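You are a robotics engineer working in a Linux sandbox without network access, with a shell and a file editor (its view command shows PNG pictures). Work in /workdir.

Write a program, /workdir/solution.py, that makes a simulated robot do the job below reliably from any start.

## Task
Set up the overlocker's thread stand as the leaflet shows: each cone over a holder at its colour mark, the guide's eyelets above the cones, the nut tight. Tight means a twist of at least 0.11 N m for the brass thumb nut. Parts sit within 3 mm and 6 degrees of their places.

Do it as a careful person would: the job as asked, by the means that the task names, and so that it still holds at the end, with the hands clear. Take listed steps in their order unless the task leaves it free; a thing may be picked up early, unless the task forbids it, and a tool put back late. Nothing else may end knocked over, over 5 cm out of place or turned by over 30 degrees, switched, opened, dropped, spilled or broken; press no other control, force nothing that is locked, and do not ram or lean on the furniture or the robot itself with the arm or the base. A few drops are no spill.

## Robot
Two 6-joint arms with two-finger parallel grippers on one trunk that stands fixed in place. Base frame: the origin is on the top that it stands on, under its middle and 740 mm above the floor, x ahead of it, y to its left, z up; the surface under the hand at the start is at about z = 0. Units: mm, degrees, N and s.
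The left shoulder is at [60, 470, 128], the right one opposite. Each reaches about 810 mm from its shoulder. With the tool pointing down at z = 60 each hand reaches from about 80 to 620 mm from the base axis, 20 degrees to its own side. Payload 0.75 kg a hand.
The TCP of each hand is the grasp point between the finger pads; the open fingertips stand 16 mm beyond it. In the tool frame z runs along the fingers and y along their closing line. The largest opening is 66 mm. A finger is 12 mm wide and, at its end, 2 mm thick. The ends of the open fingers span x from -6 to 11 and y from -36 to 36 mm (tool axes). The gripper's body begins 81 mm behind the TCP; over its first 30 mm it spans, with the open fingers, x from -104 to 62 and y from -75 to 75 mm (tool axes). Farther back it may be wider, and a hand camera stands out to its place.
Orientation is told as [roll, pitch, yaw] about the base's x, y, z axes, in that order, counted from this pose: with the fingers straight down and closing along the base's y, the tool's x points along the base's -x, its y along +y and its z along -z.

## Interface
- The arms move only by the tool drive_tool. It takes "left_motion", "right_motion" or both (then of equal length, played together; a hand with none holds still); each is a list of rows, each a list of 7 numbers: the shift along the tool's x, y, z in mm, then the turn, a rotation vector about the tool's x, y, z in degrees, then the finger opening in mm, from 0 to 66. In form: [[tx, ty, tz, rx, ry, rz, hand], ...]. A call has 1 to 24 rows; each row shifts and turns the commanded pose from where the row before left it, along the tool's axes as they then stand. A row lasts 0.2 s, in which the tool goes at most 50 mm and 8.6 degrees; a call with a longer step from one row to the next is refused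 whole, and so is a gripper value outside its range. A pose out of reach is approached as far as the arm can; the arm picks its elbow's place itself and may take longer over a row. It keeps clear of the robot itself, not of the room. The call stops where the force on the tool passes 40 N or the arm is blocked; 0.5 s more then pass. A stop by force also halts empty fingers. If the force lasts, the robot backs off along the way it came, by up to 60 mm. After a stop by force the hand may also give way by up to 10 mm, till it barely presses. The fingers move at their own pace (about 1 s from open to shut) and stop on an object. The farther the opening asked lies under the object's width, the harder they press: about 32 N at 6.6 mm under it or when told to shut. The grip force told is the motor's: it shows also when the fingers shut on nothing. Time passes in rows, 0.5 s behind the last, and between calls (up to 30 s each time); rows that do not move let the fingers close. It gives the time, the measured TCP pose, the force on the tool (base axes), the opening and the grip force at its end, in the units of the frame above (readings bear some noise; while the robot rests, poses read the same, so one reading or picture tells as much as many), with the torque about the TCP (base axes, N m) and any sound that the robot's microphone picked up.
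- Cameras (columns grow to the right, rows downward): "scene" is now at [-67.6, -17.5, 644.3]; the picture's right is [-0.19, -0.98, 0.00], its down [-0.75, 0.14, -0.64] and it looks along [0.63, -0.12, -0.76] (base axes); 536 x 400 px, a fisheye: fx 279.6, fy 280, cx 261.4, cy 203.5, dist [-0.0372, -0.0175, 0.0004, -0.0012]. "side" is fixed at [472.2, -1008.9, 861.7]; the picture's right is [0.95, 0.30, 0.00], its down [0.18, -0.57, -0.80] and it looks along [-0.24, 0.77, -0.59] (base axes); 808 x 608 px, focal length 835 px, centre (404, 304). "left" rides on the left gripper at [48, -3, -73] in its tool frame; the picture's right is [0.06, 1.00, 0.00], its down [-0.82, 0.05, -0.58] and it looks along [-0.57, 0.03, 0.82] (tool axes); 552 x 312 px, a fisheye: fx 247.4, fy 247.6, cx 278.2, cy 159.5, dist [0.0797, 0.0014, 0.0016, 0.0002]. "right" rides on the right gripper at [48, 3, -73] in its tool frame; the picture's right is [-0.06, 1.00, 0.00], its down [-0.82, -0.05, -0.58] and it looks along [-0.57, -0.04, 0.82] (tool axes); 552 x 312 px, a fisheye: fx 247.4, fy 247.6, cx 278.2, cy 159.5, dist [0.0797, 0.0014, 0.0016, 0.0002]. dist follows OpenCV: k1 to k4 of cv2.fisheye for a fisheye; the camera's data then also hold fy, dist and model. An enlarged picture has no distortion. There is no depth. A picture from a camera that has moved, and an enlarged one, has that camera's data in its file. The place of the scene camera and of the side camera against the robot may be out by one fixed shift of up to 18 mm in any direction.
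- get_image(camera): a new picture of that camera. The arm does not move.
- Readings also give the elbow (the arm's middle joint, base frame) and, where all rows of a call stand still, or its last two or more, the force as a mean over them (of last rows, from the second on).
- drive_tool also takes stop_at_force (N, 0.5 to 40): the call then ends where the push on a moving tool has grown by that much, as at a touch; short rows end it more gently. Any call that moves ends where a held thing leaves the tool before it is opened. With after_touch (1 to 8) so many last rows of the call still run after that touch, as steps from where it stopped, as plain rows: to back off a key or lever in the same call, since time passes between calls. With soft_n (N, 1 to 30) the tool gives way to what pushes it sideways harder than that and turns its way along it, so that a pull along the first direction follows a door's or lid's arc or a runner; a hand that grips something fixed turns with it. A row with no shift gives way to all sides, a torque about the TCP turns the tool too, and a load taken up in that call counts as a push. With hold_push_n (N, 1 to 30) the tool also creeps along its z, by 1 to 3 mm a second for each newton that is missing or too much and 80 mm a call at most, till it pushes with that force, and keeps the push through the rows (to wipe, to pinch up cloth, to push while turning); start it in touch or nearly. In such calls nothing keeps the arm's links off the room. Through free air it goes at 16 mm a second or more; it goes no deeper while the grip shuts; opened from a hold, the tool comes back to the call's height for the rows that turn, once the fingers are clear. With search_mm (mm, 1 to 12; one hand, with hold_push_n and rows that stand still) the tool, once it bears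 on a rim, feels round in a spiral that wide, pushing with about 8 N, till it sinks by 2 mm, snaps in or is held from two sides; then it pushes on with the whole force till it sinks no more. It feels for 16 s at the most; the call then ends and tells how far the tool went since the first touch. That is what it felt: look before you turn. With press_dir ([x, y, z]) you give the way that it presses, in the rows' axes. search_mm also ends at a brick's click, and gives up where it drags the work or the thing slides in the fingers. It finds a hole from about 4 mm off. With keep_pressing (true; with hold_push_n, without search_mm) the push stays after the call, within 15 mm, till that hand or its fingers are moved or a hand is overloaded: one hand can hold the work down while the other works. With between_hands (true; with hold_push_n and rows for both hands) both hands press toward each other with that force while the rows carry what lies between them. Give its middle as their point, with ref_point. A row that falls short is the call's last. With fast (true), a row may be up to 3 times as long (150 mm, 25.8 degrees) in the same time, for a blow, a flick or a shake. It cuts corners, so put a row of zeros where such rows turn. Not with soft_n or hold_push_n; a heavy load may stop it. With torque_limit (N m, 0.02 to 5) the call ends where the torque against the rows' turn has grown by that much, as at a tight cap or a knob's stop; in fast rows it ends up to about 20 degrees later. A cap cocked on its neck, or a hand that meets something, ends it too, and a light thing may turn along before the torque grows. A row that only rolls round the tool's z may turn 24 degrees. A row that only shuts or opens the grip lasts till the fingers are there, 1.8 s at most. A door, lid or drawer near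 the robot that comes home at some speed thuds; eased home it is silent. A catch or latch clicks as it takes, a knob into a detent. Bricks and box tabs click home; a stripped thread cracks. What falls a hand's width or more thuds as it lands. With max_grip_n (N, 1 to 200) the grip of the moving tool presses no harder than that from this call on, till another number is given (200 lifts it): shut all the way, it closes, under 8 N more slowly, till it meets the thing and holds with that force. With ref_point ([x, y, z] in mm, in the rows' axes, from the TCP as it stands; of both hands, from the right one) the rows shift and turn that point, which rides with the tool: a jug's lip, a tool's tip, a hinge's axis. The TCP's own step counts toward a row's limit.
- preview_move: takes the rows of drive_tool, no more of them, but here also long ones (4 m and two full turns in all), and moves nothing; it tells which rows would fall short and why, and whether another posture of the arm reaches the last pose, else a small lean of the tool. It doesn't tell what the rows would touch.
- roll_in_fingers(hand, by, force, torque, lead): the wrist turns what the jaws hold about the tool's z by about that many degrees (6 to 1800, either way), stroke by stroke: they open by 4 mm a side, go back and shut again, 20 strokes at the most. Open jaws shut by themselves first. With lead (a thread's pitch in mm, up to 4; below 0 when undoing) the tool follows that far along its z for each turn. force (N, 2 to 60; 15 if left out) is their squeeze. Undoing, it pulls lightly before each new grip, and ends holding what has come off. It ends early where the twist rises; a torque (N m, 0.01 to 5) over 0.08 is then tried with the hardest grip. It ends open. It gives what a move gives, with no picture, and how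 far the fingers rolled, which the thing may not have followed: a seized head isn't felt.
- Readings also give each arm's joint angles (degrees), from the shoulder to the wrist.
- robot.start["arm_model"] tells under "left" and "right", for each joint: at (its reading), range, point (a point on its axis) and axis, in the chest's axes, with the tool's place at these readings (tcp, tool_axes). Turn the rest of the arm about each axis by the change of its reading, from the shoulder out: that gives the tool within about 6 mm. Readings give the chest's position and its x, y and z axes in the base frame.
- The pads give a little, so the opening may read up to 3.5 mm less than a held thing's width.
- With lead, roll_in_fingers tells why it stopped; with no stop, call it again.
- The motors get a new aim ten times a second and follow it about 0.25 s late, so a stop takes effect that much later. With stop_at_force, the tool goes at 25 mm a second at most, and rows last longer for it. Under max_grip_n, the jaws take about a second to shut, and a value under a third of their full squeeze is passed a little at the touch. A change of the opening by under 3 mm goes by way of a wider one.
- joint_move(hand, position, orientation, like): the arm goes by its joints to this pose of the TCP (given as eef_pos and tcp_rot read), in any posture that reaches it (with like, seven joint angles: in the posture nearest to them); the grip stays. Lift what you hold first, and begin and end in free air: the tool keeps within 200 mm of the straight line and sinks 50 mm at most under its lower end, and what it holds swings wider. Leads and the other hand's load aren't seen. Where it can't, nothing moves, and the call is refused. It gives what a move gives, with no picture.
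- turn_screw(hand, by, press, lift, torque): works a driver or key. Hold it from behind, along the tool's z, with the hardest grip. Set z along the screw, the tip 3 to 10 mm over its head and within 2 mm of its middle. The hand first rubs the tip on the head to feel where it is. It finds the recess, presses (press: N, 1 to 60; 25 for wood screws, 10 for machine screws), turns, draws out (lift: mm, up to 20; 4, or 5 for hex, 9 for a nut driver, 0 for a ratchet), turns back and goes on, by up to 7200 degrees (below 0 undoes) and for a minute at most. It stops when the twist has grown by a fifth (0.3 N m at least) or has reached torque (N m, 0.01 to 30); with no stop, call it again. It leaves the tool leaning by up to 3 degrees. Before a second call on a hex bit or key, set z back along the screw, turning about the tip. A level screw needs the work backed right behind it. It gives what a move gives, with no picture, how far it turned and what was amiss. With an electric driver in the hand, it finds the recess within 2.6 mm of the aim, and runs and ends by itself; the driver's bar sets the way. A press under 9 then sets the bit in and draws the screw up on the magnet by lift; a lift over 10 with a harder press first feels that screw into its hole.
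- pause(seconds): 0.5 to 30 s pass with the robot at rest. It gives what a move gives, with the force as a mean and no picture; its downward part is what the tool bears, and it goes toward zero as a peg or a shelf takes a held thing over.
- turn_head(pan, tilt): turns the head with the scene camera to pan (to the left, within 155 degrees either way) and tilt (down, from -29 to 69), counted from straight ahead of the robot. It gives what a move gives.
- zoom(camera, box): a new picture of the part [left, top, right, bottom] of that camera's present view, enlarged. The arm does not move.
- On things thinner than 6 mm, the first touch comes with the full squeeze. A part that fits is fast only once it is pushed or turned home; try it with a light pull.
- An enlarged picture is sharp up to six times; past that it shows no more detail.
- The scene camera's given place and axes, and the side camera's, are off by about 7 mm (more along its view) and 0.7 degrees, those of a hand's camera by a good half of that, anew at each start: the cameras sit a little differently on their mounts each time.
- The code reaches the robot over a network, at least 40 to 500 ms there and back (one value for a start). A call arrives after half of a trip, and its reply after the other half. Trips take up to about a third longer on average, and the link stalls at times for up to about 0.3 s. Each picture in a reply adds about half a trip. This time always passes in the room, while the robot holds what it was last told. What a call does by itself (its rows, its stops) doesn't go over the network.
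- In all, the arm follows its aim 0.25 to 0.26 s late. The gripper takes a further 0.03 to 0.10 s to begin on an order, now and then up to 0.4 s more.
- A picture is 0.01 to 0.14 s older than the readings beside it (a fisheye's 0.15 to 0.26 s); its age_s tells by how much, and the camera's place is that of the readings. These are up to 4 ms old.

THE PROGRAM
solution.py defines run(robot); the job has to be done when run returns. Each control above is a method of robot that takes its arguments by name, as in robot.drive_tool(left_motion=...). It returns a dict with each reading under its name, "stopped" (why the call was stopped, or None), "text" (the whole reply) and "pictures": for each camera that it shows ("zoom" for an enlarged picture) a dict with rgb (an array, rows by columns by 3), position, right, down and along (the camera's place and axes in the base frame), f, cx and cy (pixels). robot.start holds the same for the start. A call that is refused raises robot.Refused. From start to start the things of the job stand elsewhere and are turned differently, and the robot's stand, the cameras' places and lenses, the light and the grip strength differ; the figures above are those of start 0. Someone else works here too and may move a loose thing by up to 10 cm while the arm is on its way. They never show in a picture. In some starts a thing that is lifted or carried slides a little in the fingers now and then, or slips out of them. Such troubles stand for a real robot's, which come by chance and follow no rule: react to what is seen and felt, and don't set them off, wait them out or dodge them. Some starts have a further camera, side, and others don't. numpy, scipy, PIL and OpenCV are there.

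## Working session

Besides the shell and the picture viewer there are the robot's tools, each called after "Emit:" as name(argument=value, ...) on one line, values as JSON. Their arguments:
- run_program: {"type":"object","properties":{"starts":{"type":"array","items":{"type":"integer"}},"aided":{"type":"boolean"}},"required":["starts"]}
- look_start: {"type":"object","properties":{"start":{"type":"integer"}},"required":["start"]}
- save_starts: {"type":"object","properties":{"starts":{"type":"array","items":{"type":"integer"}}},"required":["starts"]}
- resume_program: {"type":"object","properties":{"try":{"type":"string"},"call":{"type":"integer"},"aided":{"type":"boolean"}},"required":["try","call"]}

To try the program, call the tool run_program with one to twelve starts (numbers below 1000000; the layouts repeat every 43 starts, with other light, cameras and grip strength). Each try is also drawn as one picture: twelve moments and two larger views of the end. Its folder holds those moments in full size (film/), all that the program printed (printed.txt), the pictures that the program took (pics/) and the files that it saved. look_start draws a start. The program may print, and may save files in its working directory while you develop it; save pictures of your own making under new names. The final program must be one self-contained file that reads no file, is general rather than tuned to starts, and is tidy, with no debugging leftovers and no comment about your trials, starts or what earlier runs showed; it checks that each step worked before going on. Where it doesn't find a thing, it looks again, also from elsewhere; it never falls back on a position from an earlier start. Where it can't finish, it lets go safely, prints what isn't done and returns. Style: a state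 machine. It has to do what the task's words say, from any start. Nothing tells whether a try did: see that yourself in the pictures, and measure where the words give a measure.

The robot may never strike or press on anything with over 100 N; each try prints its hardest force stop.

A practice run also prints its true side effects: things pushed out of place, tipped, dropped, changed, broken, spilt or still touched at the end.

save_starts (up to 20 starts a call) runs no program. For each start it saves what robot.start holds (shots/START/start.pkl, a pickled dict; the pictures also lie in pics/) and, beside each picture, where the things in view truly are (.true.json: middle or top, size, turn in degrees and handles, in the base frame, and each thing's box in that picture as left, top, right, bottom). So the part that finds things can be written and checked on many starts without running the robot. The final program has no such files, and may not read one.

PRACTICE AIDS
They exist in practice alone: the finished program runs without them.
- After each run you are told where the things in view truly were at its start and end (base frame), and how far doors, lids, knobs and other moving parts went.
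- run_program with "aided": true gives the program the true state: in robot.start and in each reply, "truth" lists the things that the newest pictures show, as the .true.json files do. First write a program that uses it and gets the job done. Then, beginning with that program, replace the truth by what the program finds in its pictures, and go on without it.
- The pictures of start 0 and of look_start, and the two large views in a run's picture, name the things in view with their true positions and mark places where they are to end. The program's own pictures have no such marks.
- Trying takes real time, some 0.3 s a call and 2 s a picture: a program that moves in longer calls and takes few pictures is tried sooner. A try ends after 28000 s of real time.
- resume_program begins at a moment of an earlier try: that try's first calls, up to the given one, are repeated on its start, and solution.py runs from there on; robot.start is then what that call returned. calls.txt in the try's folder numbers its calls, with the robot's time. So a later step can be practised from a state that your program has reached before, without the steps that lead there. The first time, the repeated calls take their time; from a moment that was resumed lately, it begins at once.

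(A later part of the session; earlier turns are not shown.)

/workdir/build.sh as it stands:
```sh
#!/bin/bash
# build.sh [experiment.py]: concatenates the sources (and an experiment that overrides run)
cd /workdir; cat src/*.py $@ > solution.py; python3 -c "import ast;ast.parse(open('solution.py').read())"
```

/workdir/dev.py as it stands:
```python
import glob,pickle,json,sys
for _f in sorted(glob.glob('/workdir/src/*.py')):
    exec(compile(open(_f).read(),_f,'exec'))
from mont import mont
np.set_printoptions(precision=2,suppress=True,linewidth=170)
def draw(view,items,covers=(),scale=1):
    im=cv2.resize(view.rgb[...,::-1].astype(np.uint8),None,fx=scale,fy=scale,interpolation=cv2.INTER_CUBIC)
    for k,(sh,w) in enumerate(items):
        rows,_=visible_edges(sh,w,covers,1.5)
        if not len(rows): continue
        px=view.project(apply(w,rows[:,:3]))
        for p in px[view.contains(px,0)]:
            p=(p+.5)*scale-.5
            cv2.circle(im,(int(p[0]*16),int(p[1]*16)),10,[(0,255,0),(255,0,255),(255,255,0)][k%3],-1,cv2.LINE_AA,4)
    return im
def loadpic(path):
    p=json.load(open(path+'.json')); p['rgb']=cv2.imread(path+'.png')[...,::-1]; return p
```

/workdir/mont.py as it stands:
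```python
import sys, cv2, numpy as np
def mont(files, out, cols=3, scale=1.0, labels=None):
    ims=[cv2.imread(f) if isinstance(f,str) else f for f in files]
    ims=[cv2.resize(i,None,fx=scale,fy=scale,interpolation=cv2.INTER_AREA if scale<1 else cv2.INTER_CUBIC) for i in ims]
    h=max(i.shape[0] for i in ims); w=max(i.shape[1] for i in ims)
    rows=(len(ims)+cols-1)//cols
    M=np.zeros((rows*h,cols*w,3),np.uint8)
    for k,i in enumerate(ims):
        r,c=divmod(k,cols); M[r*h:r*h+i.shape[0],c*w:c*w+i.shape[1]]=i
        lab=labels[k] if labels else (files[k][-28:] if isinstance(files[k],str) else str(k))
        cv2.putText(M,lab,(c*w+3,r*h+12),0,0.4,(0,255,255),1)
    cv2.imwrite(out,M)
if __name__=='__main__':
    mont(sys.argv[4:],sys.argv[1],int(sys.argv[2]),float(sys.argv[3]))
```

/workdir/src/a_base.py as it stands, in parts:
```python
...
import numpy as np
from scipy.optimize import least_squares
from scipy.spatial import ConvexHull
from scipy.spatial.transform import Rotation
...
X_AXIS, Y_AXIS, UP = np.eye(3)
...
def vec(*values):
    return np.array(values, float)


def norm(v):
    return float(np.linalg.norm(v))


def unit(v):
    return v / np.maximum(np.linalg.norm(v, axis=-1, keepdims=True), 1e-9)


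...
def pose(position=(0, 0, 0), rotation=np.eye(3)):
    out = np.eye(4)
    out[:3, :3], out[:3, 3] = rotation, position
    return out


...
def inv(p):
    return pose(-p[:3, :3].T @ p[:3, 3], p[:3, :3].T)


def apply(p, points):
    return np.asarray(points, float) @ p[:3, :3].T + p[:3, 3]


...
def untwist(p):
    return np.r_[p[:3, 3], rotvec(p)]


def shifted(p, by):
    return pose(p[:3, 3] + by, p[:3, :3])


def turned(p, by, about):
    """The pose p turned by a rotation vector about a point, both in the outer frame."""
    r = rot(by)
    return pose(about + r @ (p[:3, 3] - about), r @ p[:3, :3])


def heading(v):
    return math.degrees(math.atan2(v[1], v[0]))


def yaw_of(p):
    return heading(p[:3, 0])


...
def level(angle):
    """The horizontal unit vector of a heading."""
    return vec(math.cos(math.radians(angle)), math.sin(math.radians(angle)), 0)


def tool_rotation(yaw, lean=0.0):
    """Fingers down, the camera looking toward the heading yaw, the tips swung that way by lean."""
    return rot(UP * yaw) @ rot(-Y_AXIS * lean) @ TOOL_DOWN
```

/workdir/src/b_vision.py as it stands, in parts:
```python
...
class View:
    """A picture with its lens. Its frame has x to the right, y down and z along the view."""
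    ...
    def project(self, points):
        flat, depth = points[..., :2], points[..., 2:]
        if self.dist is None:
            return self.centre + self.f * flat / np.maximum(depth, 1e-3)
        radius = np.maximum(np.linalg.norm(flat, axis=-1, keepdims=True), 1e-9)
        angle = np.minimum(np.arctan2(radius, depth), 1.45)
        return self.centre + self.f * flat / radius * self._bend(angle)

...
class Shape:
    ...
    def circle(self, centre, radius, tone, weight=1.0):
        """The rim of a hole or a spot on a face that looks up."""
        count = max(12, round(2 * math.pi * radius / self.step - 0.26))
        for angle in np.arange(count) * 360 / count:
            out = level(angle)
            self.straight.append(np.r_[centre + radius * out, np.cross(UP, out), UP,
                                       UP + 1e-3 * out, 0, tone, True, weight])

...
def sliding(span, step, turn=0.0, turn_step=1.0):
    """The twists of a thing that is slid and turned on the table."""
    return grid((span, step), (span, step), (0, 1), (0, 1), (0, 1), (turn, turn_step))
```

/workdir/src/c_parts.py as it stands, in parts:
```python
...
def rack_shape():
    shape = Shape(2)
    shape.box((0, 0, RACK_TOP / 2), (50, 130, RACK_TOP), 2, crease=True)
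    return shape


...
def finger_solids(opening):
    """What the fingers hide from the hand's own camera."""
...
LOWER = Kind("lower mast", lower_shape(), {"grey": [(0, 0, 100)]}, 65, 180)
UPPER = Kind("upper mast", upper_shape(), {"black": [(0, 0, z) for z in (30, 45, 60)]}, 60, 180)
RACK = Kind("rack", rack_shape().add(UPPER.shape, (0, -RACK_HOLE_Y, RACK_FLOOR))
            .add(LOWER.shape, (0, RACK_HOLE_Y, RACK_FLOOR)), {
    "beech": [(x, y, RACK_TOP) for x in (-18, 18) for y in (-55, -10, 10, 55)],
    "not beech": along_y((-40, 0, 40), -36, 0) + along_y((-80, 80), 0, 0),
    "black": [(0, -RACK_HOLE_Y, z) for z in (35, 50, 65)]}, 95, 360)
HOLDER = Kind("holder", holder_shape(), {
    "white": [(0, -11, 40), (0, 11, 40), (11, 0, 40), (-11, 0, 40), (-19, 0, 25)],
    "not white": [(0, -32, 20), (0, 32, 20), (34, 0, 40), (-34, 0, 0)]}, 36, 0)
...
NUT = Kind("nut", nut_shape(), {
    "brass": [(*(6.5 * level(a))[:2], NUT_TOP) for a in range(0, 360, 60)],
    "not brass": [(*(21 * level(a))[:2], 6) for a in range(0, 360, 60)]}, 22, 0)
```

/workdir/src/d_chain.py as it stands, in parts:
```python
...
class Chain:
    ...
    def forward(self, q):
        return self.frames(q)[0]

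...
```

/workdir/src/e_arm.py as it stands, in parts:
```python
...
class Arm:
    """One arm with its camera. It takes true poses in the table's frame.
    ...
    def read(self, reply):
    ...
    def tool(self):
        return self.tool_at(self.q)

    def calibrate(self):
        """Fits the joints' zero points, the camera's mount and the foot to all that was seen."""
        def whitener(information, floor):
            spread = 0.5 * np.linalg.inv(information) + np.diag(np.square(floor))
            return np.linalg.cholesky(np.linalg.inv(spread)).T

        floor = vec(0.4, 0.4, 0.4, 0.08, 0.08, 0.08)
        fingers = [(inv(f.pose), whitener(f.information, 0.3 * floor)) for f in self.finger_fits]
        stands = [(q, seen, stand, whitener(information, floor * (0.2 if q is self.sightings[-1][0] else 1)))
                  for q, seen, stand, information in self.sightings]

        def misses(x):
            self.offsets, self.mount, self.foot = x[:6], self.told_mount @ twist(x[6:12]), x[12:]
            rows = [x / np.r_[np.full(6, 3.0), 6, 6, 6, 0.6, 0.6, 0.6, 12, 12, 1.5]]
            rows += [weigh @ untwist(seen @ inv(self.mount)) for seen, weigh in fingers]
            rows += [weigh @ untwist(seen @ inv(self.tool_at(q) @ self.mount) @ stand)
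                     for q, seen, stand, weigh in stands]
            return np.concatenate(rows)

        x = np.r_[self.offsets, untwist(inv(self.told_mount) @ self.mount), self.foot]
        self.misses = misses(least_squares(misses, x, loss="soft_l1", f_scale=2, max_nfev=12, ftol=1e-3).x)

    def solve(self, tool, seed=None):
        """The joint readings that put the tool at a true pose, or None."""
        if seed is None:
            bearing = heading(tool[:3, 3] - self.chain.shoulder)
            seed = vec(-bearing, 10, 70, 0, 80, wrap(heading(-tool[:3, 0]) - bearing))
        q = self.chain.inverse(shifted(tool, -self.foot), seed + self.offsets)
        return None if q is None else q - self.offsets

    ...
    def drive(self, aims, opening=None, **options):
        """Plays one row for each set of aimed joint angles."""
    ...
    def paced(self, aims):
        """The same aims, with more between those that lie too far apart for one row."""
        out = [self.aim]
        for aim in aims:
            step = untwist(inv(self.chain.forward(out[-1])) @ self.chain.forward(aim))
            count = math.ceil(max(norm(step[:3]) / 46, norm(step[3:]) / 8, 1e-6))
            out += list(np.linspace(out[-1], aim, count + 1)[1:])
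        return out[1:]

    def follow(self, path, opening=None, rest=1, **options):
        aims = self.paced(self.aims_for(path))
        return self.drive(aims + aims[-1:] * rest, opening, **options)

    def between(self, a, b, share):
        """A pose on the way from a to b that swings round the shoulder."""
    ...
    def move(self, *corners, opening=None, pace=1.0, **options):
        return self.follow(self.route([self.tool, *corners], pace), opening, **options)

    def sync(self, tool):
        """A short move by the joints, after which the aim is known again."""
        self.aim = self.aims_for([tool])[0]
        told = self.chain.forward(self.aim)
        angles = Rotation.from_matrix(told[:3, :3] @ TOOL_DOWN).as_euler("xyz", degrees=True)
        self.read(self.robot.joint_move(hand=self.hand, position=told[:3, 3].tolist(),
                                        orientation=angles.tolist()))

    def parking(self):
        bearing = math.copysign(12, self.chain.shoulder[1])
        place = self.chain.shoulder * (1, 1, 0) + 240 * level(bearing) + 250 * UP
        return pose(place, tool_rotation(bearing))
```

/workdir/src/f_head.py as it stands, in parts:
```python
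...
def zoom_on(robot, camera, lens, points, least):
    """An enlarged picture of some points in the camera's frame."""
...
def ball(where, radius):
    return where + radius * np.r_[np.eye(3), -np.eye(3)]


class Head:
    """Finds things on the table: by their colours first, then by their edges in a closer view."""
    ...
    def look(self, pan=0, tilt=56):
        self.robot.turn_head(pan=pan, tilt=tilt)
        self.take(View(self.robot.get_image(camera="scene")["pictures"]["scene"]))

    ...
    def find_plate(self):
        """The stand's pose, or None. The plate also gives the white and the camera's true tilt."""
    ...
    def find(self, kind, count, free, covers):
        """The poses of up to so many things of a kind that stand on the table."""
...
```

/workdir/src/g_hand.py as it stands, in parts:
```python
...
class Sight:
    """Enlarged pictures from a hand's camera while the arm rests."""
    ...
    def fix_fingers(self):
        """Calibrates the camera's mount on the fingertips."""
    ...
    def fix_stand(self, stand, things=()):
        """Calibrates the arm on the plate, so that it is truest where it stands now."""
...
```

```bash
cd /workdir && cat > x/common.py <<'E'
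import pickle
np.set_printoptions(precision=2,suppress=True,linewidth=170)
def stand_points(stand):
    return apply(stand,[(x,y,z) for x in(-105,20) for y in(-165,165) for z in (0,60)])
def setup(robot,hands=('left','right')):
    arms={h:Arm(robot,h) for h in ('left','right')}
    for h,a in arms.items():
        a.sync(a.between(a.tool,a.parking(),.05)); a.move(a.parking())
    head=Head(robot); head.log=[]; head.look(); W=head.find_plate()
    def free(P):
        q=apply(inv(W),P); return ~((abs(q[:,0]+42.6)<66)&(abs(q[:,1])<168))&(np.hypot(P[:,0]-50,abs(P[:,1])-470)>105)&(np.hypot(P[:,0],P[:,1])>65)
    head.free=free
    for h in hands:
        a=arms[h]; c=apply(W,[-42,0,0]); b=heading(c-a.chain.shoulder)
        for k,(dy,lean,z) in enumerate([(0,0,190),(-45,12,170),(45,0,200),(0,25,170)]):
            p=c-(90+3*lean)*level(b+dy)+z*UP; o=(p-a.chain.shoulder)*(1,1,0); p-=unit(o)*max(0,norm(o)-500)
            a.move(pose(p,tool_rotation(b+dy,lean)),opening=66 if k%2==0 else 30)
            s=Sight(a,stand_points(W))
            if k<2: 
                sf=Sight(a,apply(a.tool,[(x,y*(a.opening/2+16),z) for x in(-15,15) for y in(1,-1) for z in(22,-10)])); ok=sf.fix_fingers(); print(h,'fing',ok,round(sf.seen.support,2),untwist(inv(a.told_mount)@inv(sf.seen.pose)))
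            before=s.camera; ok=s.fix_stand(W); print(h,'stand',ok,round(s.seen.support,2),s.seen.count,'moved',untwist(inv(before)@s.camera),a.offsets,a.foot)
        if h!=hands[-1]: a.move(a.parking(),opening=66)
    return arms,head,W
E
cat > x/under.py <<'E'
def run(robot):
    arms,head,W=setup(robot,('right','left')); a,r=arms['left'],arms['right']; L=[]
    a.move(a.parking(),opening=66); head.look()
    rack=head.find(RACK,1,head.free,[])[0]; hold=head.find(HOLDER,4,head.free,[]); nut=head.find(NUT,1,head.free,[])[0]
    r.move(pose([280,-150,300],tool_rotation(90,50)),opening=66)
    for kind,P,gz,yaw,lean,op in [(HOLDER,hold[0],22,None,0,66),(NUT,nut,19,None,0,50),(LOWER,rack@pose([0,35,4]),80,-90,20,40),(UPPER,rack@pose([0,-35,4]),60,-90,20,40)]:
        yaw=heading(P[:3,3]-a.chain.shoulder) if yaw is None else yaw+yaw_of(P); R=tool_rotation(yaw,lean)
        a.move(pose(P[:3,3]*(1,1,0)+200*UP,R),opening=66); a.move(pose(P[:3,3]+(gz+55)*UP-20*level(yaw),R))
        s=Sight(a,ball(P[:3,3]+.6*gz*UP,kind.size+10))
        f=s.find(kind.shape,P,(8,8,1.5,.3,.3,2),sliding(9,1),[(rack_shape(),rack)]); print(kind.name,round(f.support,2),f.count,untwist(inv(P)@f.pose)); P=f.pose
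        L.append(dict(n=kind.name,t='loc',v=s.views[0].__dict__,pose=inv(s.camera)@P,mount=a.mount,g=s.opening))
        G=pose(P[:3,3]+gz*UP-3*R[:,0],R); a.move(shifted(G,30*UP),opening=op); a.move(G,pace=.4); print('  at',untwist(inv(G)@a.tool))
        a.drive([a.aim],0); print('  grip',a.opening,a.reply['left_finger_force'],a.force); held=inv(a.tool)@P; G=a.tool
        a.move(shifted(G,40*UP),pace=.4); a.move(pose(G[:3,3]*(1,1,0)+240*UP,R)); print('  lifted',a.opening)
        s=Sight(a,ball(apply(a.tool@held,[0,0,.6*gz]),max(40,.8*gz))); f=s.find(kind.shape,s.tool@held,(3,3,3,3,3,3),sliding(2,1)); print('  held',round(f.support,2),f.count,untwist(inv(s.tool@held)@f.pose))
        L.append(dict(n=kind.name,t='held',v=s.views[0].__dict__,pose=inv(s.camera)@f.pose,mount=a.mount,g=s.opening))
        Rs=tool_rotation(-90,70+lean); T=pose([0,0,0],Rs); T=shifted(T,vec(280,-50,330)-(T@held)[:3,3]); a.move(T)
        for k in range(2):
            s=Sight(r,ball((a.tool@held)[:3,3],34 if kind is HOLDER else 20),least=70); L.append(dict(n=kind.name,t='under',v=s.views[0].__dict__,pose=inv(s.camera)@a.tool@held))
            if k==0: a.move(turned(T,vec(35,0,20),vec(280,-50,330)))
        if kind is HOLDER:
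            for yw,ln in((0,-35),(90,0)):
                a.move(pose([280,200,300],tool_rotation(yw,ln)))
                L.append(dict(n='grip',t='side',v=zoom_on(robot,'scene',head.view,ball(apply(inv(head.camera),apply(a.tool,[0,0,-70])),140),60).__dict__,pose=inv(head.camera)@a.tool))
        a.move(pose(G[:3,3]*(1,1,0)+240*UP,R)); a.move(shifted(G,25*UP)); st=a.move(G,pace=.15); print('  back',st,untwist(inv(G)@a.tool),a.force); a.drive([a.aim],op); a.move(pose(G[:3,3]*(1,1,0)+200*UP,R))
        pickle.dump(L,open('log.pkl','wb'))
E
./build.sh x/common.py x/under.py
```

```text
(no output)
```

Emit:
run_program(starts=[3], aided=true)

```text
start 3: the program crashed; ended at 125 s after 75 calls; force stops 0; side effects: ts holder2 is still touched; picture: runs/011_start3/film.png
truly, at the start (base frame, mm): white cone holder middle [121.0, 232.0, 20.0], turned -30.0 degrees; white cone holder middle [157.0, 352.0, 20.0], turned 176.0 degrees; white cone holder middle [201.0, 169.0, 20.0], turned -170.0 degrees; white cone holder middle [206.0, 281.0, 20.0], turned -157.0 degrees; yellow thread cone middle [259.0, -465.0, 55.0], turned 140.0 degrees; teal thread cone middle [12.0, -240.0, 55.0], turned 50.0 degrees; black thread cone middle [100.0, -329.0, 55.0], turned -101.0 degrees; red thread cone middle [230.0, -327.0, 55.0], turned -64.0 degrees; silver lower mast middle [290.0, 285.0, 59.0], turned -90.0 degrees; black upper mast middle [290.0, 215.0, 53.0], turned -90.0 degrees; grey thread guide middle [285.0, -96.0, 7.0], turned -87.0 degrees; brass thumb nut middle [264.0, 118.0, 6.0], turned 81.0 degrees; leaflet middle [486.0, -110.0, 133.0], turned -93.0 degrees
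truly, at the end (base frame, mm): white cone holder middle [121.0, 232.0, 20.0], turned -30.0 degrees; white cone holder middle [157.0, 352.0, 20.0], turned 176.0 degrees; white cone holder middle [252.0, 81.0, 214.0], turned 150.0 degrees; white cone holder middle [206.0, 281.0, 20.0], turned -157.0 degrees; yellow thread cone middle [259.0, -465.0, 55.0], turned 140.0 degrees; teal thread cone middle [12.0, -240.0, 55.0], turned 50.0 degrees; black thread cone middle [100.0, -329.0, 55.0], turned -101.0 degrees; red thread cone middle [230.0, -327.0, 55.0], turned -64.0 degrees; silver lower mast middle [290.0, 285.0, 59.0], turned -90.0 degrees; black upper mast middle [290.0, 215.0, 53.0], turned -90.0 degrees; grey thread guide middle [285.0, -96.0, 7.0], turned -87.0 degrees; brass thumb nut middle [264.0, 118.0, 6.0], turned 81.0 degrees; leaflet middle [486.0, -110.0, 133.0], turned -93.0 degrees
ht stand True 0.92 625 moved [-1.09 -0.74  0.53 -0.09  0.14 -0.08] [ 0.17  0.18 -0.53 -0.79 -2.38 -0.75] [-13.02   0.91  -1.69]
right stand True 0.77 382 moved [-0.31  0.67  0.14  0.01  0.24 -0.01] [ 0.48  0.24 -1.28 -0.84 -1.69 -0.49] [-11.9   -0.04  -4.82]
left fing True 1.0 [ 0.42 -1.84 -2.52 -0.36  0.12 -0.17]
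left stand True 0.75 486 moved [-5.09  0.6   4.33 -0.77 -0.99  2.76] [ 1.07  0.48 -0.25 -0.52 -0.78 -1.21] [ 0.04 -0.09 -0.11]
left fing True 0.93 [ 0.47 -1.63 -2.68 -0.18  0.09 -0.22]
left stand True 0.77 398 moved [-2.36 -1.62 -0.8  -0.1   0.21  0.12] [ 0.21 -0.47  0.91 -1.64 -1.24 -4.76] [-8.78 -4.26 -0.09]
left stand True 0.95 525 moved [-0.23  0.63 -0.27  0.05  0.07 -0.04] [ 0.18 -0.62  0.98 -1.62 -1.13 -4.74] [-8.75 -5.28 -0.37]
left stand True 0.85 411 moved [-0.    1.85  0.31 -0.   -0.07  0.08] [ 0.21 -0.14  0.21 -1.67 -0.79 -4.75] [-9.09 -3.7  -0.35]
holder 0.98 186 [ 0.14 -0.31 -0.02  0.11  0.04  0.02]
  at [-1.04 -0.37  0.22  0.07  0.1   0.2 ]
  grip 43.0 33.1 [-2.4  4.7  2.9]
  lifted 42.8
  held 0.95 156 [-0.9   0.48  0.43  0.   -0.   -0.01]
Traceback (most recent call last):
  File "solution.py", line 1103, in run
    a.move(pose(G[:3,3]*(1,1,0)+240*UP,R)); a.move(shifted(G,25*UP)); st=a.move(G,pace=.15); print('  back',st,untwist(inv(G)@a.tool),a.force); a.drive([a.aim],op); a.move(pose(G[:3,3]*(1,1,0)+200*UP,R))
                                            ~~~~~~^^^^^^^^^^^^^^^^^^
  File "solution.py", line 834, in move
    return self.follow(self.route([self.tool, *corners], pace), opening, **options)
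           ~~~~~~~~~~~^^^^^^^^^^^^^^^^^^^^^^^^^^^^^^^^^^^^^^^^^^^^^^^^^^^^^^^^^^^^^
  File "solution.py", line 806, in follow
    return self.drive(aims + aims[-1:] * rest, opening, **options)
           ~~~~~~~~~~^^^^^^^^^^^^^^^^^^^^^^^^^^^^^^^^^^^^^^^^^^^^^
  File "solution.py", line 775, in drive
    reply = self.read(self.robot.drive_tool(**{self.hand + "_motion": rows}, **options))
                      ~~~~~~~~~~~~~~~~~~~~~^^^^^^^^^^^^^^^^^^^^^^^^^^^^^^^^^^^^^^^^^^^^
Refused: row 6 steps farther than a row can; nothing moved
```

```bash
cd /workdir && python3 - <<'E'
s=open('src/e_arm.py').read()
a=s.index("        out = [self.aim]\n"); b=s.index("    def follow(")
s=s[:a]+'''        out, ahead = [self.aim], list(aims)
        while ahead:
            step = untwist(inv(self.chain.forward(out[-1])) @ self.chain.forward(ahead[0]))
            if norm(step[:3]) > 48 or norm(step[3:]) > 8.3:
                ahead.insert(0, (out[-1] + ahead[0]) / 2)
            else:
                out.append(ahead.pop(0))
        return out[1:]

'''+s[b:]
open('src/e_arm.py','w').write(s)
s=open('x/under.py').read()
s=s.replace("((0,-35),(90,0))","((0,-30),(-90,0),(0,0))").replace("[280,200,300],tool_rotation(yw,ln)","[250,200,300],tool_rotation(yw,ln)").replace("Rs=tool_rotation(-90,70+lean)","Rs=tool_rotation(-90,60+lean)")
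open('x/under.py','w').write(s)
E
./build.sh x/common.py x/under.py; head -8 runs/011_start3/printed.txt
```

```text
right fing True 0.9 [-3.24 -3.09  4.48 -0.05 -0.4  -0.15]
right stand True 0.75 470 moved [ 6.95  5.75  4.14 -2.25  0.99 -0.52] [ 1.02  0.45 -0.9   0.4  -1.58 -0.07] [-0.11  0.26 -0.16]
right fing True 0.97 [-2.84 -2.98  4.38  0.13 -0.65 -0.07]
right stand True 0.74 374 moved [ 2.89  1.08  1.39 -0.01 -0.57 -0.03] [-0.12 -0.23 -0.34 -0.8  -2.22 -0.9 ] [-14.94   3.15  -2.66]
right stand True 0.92 625 moved [-1.09 -0.74  0.53 -0.09  0.14 -0.08] [ 0.17  0.18 -0.53 -0.79 -2.38 -0.75] [-13.02   0.91  -1.69]
right stand True 0.77 382 moved [-0.31  0.67  0.14  0.01  0.24 -0.01] [ 0.48  0.24 -1.28 -0.84 -1.69 -0.49] [-11.9   -0.04  -4.82]
left fing True 1.0 [ 0.42 -1.84 -2.52 -0.36  0.12 -0.17]
left stand True 0.75 486 moved [-5.09  0.6   4.33 -0.77 -0.99  2.76] [ 1.07  0.48 -0.25 -0.52 -0.78 -1.21] [ 0.04 -0.09 -0.11]
```

Emit:
run_program(starts=[3], aided=true)

```text
start 3: the program crashed; ended at 105 s after 64 calls; force stops 0; side effects: ts holder2 is still touched; picture: runs/012_start3/film.png
truly, at the start (base frame, mm): white cone holder middle [121.0, 232.0, 20.0], turned -30.0 degrees; white cone holder middle [157.0, 352.0, 20.0], turned 176.0 degrees; white cone holder middle [201.0, 169.0, 20.0], turned -170.0 degrees; white cone holder middle [206.0, 281.0, 20.0], turned -157.0 degrees; yellow thread cone middle [259.0, -465.0, 55.0], turned 140.0 degrees; teal thread cone middle [12.0, -240.0, 55.0], turned 50.0 degrees; black thread cone middle [100.0, -329.0, 55.0], turned -101.0 degrees; red thread cone middle [230.0, -327.0, 55.0], turned -64.0 degrees; silver lower mast middle [290.0, 285.0, 59.0], turned -90.0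 degrees; black upper mast middle [290.0, 215.0, 53.0], turned -90.0 degrees; grey thread guide middle [285.0, -96.0, 7.0], turned -87.0 degrees; brass thumb nut middle [264.0, 118.0, 6.0], turned 81.0 degrees; leaflet middle [486.0, -110.0, 133.0], turned -93.0 degrees
truly, at the end (base frame, mm): white cone holder middle [121.0, 232.0, 20.0], turned -30.0 degrees; white cone holder middle [157.0, 352.0, 20.0], turned 176.0 degrees; white cone holder middle [284.0, -34.0, 341.0], turned 171.0 degrees; white cone holder middle [206.0, 281.0, 20.0], turned -157.0 degrees; yellow thread cone middle [259.0, -465.0, 55.0], turned 140.0 degrees; teal thread cone middle [12.0, -240.0, 55.0], turned 50.0 degrees; black thread cone middle [100.0, -329.0, 55.0], turned -101.0 degrees; red thread cone middle [230.0, -327.0, 55.0], turned -64.0 degrees; silver lower mast middle [290.0, 285.0, 59.0], turned -90.0 degrees; black upper mast middle [290.0, 215.0, 53.0], turned -90.0 degrees; grey thread guide middle [285.0, -96.0, 7.0], turned -87.0 degrees; brass thumb nut middle [264.0, 118.0, 6.0], turned 81.0 degrees; leaflet middle [486.0, -110.0, 133.0], turned -93.0 degrees
right fing True 0.88 [-3.25 -3.09  4.47 -0.04 -0.39 -0.16]
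right stand True 0.75 468 moved [ 5.71  6.45 -1.7  -2.45  1.1  -0.43] [ 0.86 -0.28 -1.01  0.45 -0.93 -0.18] [-0.08  0.16 -0.  ]
right fing True 0.96 [-2.8  -2.97  4.38  0.13 -0.67 -0.07]
right stand True 0.7 347 moved [ 1.41  0.5   0.46 -0.11 -0.16 -0.09] [ 1.31  0.06 -0.3  -1.03 -2.53  0.4 ] [-7.31  0.72 -0.54]
right stand True 0.95 627 moved [ 0.97 -1.68 -0.42 -0.18  0.03  0.09] [ 1.11 -0.11  0.01 -0.98 -2.67  0.29] [-8.16  0.31 -0.58]
right stand True 0.77 381 moved [ 1.48  1.53  0.24 -0.02 -0.04 -0.16] [ 0.65  0.24 -0.75 -0.93 -2.25 -0.22] [-11.85   0.07  -2.03]
left fing True 1.0 [ 0.42 -1.85 -2.51 -0.36  0.12 -0.17]
left stand True 0.74 482 moved [-5.29  0.75  0.94 -0.86 -1.12  3.46] [ 1.25  0.06 -0.18 -0.74 -0.55 -1.57] [ 0.04 -0.01 -0.07]
left fing True 0.92 [ 0.41 -1.69 -2.6  -0.2   0.13 -0.2 ]
left stand True 0.77 405 moved [-2.12 -1.95 -1.02 -0.2   0.13  0.11] [ 1.41 -0.32  0.72 -1.56 -1.2  -3.72] [-0.28  0.27 -0.38]
left stand True 0.94 519 moved [-1.97  2.12  0.79 -0.06  0.04 -0.07] [ 1.23 -0.11  0.42 -1.69 -1.02 -3.74] [-1.27 -1.97  0.35]
left stand True 0.85 411 moved [-3.14  0.78 -0.13  0.    0.42  0.4 ] [-0.12  0.3  -0.49 -1.65 -0.44 -5.09] [-12.46  -2.01  -1.21]
holder 0.99 188 [-0.44  0.03 -0.46  0.15  0.04  0.02]
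  at [-1.44 -0.41 -0.4   0.09  0.19  0.05]
  grip 42.5 32.7 [ 0.7 -0.8  6. ]
  lifted 42.5
  held 0.93 152 [-1.29  1.2   0.42 -0.07 -0.02  0.01]
Traceback (most recent call last):
  File "solution.py", line 1100, in run
    if k==0: a.move(turned(T,vec(35,0,20),vec(280,-50,330)))
             ~~~~~~^^^^^^^^^^^^^^^^^^^^^^^^^^^^^^^^^^^^^^^^^
  File "solution.py", line 836, in move
    return self.follow(self.route([self.tool, *corners], pace), opening, **options)
           ~~~~~~~~~~~^^^^^^^^^^^^^^^^^^^^^^^^^^^^^^^^^^^^^^^^^^^^^^^^^^^^^^^^^^^^^
  File "solution.py", line 807, in follow
    aims = self.paced(self.aims_for(path))
                      ~~~~~~~~~~~~~^^^^^^
  File "solution.py", line 788, in aims_for
    raise Trouble(f"the {self.hand} arm cannot reach {tool[:3, 3].round()}")
<run_path>.Trouble: the left arm cannot reach [275. -45. 350.]
```

```bash
cd /workdir && python3 - <<'E'
s=open('src/e_arm.py').read()
a=s.index("        self.misses = misses(least_squares"); b=s.index("    def solve(")
s=s[:a]+'''        for _ in range(3):
            miss = misses(x)
            slope = np.array([misses(x + 0.01 * step) - miss for step in np.eye(len(x))]).T / 0.01
            weight = np.ones(len(miss))
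            for _ in range(4):
                step = np.linalg.lstsq(slope * weight[:, None], -miss * weight, rcond=None)[0]
                weight = (1 + ((miss + slope @ step) / 3) ** 2) ** -0.5
            x = x + step
            if np.abs(step).max() < 0.3:
                break
        self.misses = misses(x)

'''+s[b:]
open('src/e_arm.py','w').write(s)
s=open('src/a_base.py').read()
s=s.replace("from scipy.optimize import least_squares\n","")
open('src/a_base.py','w').write(s)
s=open('x/under.py').read()
s=s.replace("vec(280,-50,330)","vec(260,-10,290)").replace("pose([280,-150,300]","pose([260,-110,270]").replace("vec(35,0,20)","vec(-25,0,-15)")
open('x/under.py','w').write(s)
E
./build.sh x/common.py x/under.py
```

```text
(no output)
```

Emit:
run_program(starts=[3], aided=true)

```text
start 3: the program ran to its end; ended at 247 s after 145 calls; force stops 0; side effects: none; picture: runs/013_start3/film.png
truly, at the start (base frame, mm): white cone holder middle [121.0, 232.0, 20.0], turned -30.0 degrees; white cone holder middle [157.0, 352.0, 20.0], turned 176.0 degrees; white cone holder middle [201.0, 169.0, 20.0], turned -170.0 degrees; white cone holder middle [206.0, 281.0, 20.0], turned -157.0 degrees; yellow thread cone middle [259.0, -465.0, 55.0], turned 140.0 degrees; teal thread cone middle [12.0, -240.0, 55.0], turned 50.0 degrees; black thread cone middle [100.0, -329.0, 55.0], turned -101.0 degrees; red thread cone middle [230.0, -327.0, 55.0], turned -64.0 degrees; silver lower mast middle [290.0, 285.0, 59.0], turned -90.0 degrees; black upper mast middle [290.0, 215.0, 53.0], turned -90.0 degrees; grey thread guide middle [285.0, -96.0, 7.0], turned -87.0 degrees; brass thumb nut middle [264.0, 118.0, 6.0], turned 81.0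 degrees; leaflet middle [486.0, -110.0, 133.0], turned -93.0 degrees
truly, at the end (base frame, mm): white cone holder middle [121.0, 232.0, 20.0], turned -30.0 degrees; white cone holder middle [157.0, 352.0, 20.0], turned 176.0 degrees; white cone holder middle [201.0, 168.0, 20.0], turned -176.0 degrees; white cone holder middle [206.0, 281.0, 20.0], turned -157.0 degrees; yellow thread cone middle [259.0, -465.0, 55.0], turned 140.0 degrees; teal thread cone middle [12.0, -240.0, 55.0], turned 50.0 degrees; black thread cone middle [100.0, -329.0, 55.0], turned -101.0 degrees; red thread cone middle [230.0, -327.0, 55.0], turned -64.0 degrees; silver lower mast middle [289.0, 286.0, 59.0], turned -90.0 degrees; black upper mast middle [289.0, 216.0, 53.0], turned -91.0 degrees; grey thread guide middle [285.0, -96.0, 7.0], turned -87.0 degrees; brass thumb nut middle [263.0, 119.0, 6.0], turned 82.0 degrees; leaflet middle [486.0, -110.0, 133.0], turned -93.0 degrees
right fing True 0.9 [-3.25 -3.11  4.49 -0.05 -0.39 -0.15]
right stand True 0.74 457 moved [11.68  2.48  3.9  -2.89 -0.11 -1.23] [ 1.45 -0.05 -0.03 -1.05 -2.73  0.66] [-5.91  0.06 -0.12]
right fing True 0.97 [-2.8  -2.93  4.41  0.17 -0.68 -0.07]
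right stand True 0.73 349 moved [ 2.66  1.    1.28  0.02 -0.5  -0.04] [-0.18 -0.22 -0.18 -0.82 -2.44 -0.93] [-14.91   3.11  -1.95]
right stand True 0.94 630 moved [-0.8  -0.54  0.43 -0.08  0.22 -0.06] [ 0.03  0.05 -0.32 -0.81 -2.45 -0.87] [-13.53   1.77  -1.47]
right stand True 0.77 382 moved [-0.72  1.11 -0.34  0.05  0.48 -0.04] [ 0.82  0.31 -1.91 -0.94 -1.13 -0.26] [-10.86  -1.5   -7.68]
left fing True 1.0 [ 0.41 -1.85 -2.52 -0.36  0.13 -0.17]
left stand True 0.75 488 moved [-2.76  0.36  2.08 -0.83 -1.74  5.02] [ 1.71  0.14 -0.05 -1.55 -0.85 -3.3 ] [ 2.52  0.9  -0.03]
left fing True 0.93 [ 0.43 -1.69 -2.63 -0.2   0.13 -0.19]
left stand True 0.77 400 moved [-2.55 -1.39 -0.65 -0.01  0.08  0.13] [ 0.38 -0.3   0.57 -1.65 -1.   -4.64] [-7.65 -2.96 -0.53]
left stand True 0.95 527 moved [-0.35  1.09 -0.12  0.09  0.01 -0.1 ] [ 0.19 -0.63  0.94 -1.61 -1.08 -4.74] [-8.5  -5.03 -0.66]
left stand True 0.85 410 moved [-0.36  2.39  0.4  -0.03 -0.04  0.08] [ 0.18  0.23 -0.48 -1.69 -0.42 -4.75] [-9.91 -1.72 -1.58]
holder 0.98 187 [ 0.   -0.84  0.03  0.1   0.01  0.  ]
  at [-0.58 -0.81  0.07  0.05  0.04  0.22]
  grip 42.0 33.1 [-2.2  5.   3.4]
  lifted 42.0
  held 0.93 144 [-1.39 -1.25 -0.48 -0.06 -0.01 -0.02]
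  back None [ 0.12  0.5  -0.3  -0.    0.   -0.  ] [-0.2 -0.8  9.9]
nut 0.83 151 [ 0.57 -0.61 -0.2   0.05  0.06  0.  ]
  at [ 1.83 -0.    0.09  0.05 -0.07  0.01]
  grip 22.0 32.8 [-4.   6.5  4.1]
  lifted 22.0
  held 0.71 80 [-0.21 -1.25 -0.72 -0.63 -0.4  -0.  ]
  back None [ 0.57  0.21 -0.2  -0.    0.01  0.2 ] [ 1.7 -3.2 12.2]
lower mast 0.93 251 [ 1.48  0.91  0.38 -0.04  0.17 -0.05]
  at [ 0.46 -0.31  0.28 -0.14 -0.1   0.37]
  grip 11.0 33.5 [0.  1.4 6.2]
  lifted 11.0
  held 0.85 261 [ 0.45 -1.9  -0.06 -0.78 -1.12 -0.04]
  back None [ 0.24  0.87 -0.28 -0.15 -0.27  0.2 ] [ 0.9 -1.5  7.4]
upper mast 0.9 192 [ 1.49 -0.66 -1.17 -0.08  0.23  0.16]
  at [ 0.08 -0.43 -0.85 -0.02 -0.36  0.33]
  grip 10.8 32.7 [-1.1  3.5  9.6]
  lifted 10.8
  held 0.85 183 [ 0.3  -0.3   0.3   0.89 -0.98 -0.74]
  back None [ 0.9  -0.92 -1.08 -0.08 -0.27  0.39] [ 1.4 -2.1  7.4]
```

```bash
cd /workdir && cat >> dev.py <<'E'
def mkview(d):
    v=View.__new__(View); v.__dict__.update(d); return v
def gam(im,g=.7): return np.clip(255*(np.asarray(im)/255.)**g,0,255).astype(np.uint8)
E
python3 - <<'E'
from dev import *
L=pickle.load(open('runs/013_start3/log.pkl','rb'))
mont([gam(l['v']['rgb'][...,::-1]) for l in L if l['t']=='under'],'v/a.png',4,.72)
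K={k.name:k for k in (HOLDER,NUT,LOWER,UPPER)}
ims=[gam(draw(mkview(l['v']),[(K[l['n']].shape,l['pose'])],[(finger_solids(l['g']),inv(l['mount']))])) for l in L if l['t']=='held']
for l in L:
    if l['t']=='side':
        v=mkview(l['v']); im=gam(v.rgb[...,::-1],.5).copy()
        k=len(ims)-4
        for a in range(-120,121,20):
            for z in range(-200,21,20):
                p=v.project(apply(l['pose'],[a,0,z] if k==1 else [0,a,z])); cv2.circle(im,(int(p[0]),int(p[1])),2 if a and z else 3,(0,255,0) if a and z else (0,0,255),-1)
        ims.append(im)
mont(ims,'v/b.png',4,.72)
E
```

```text
(no output)
```

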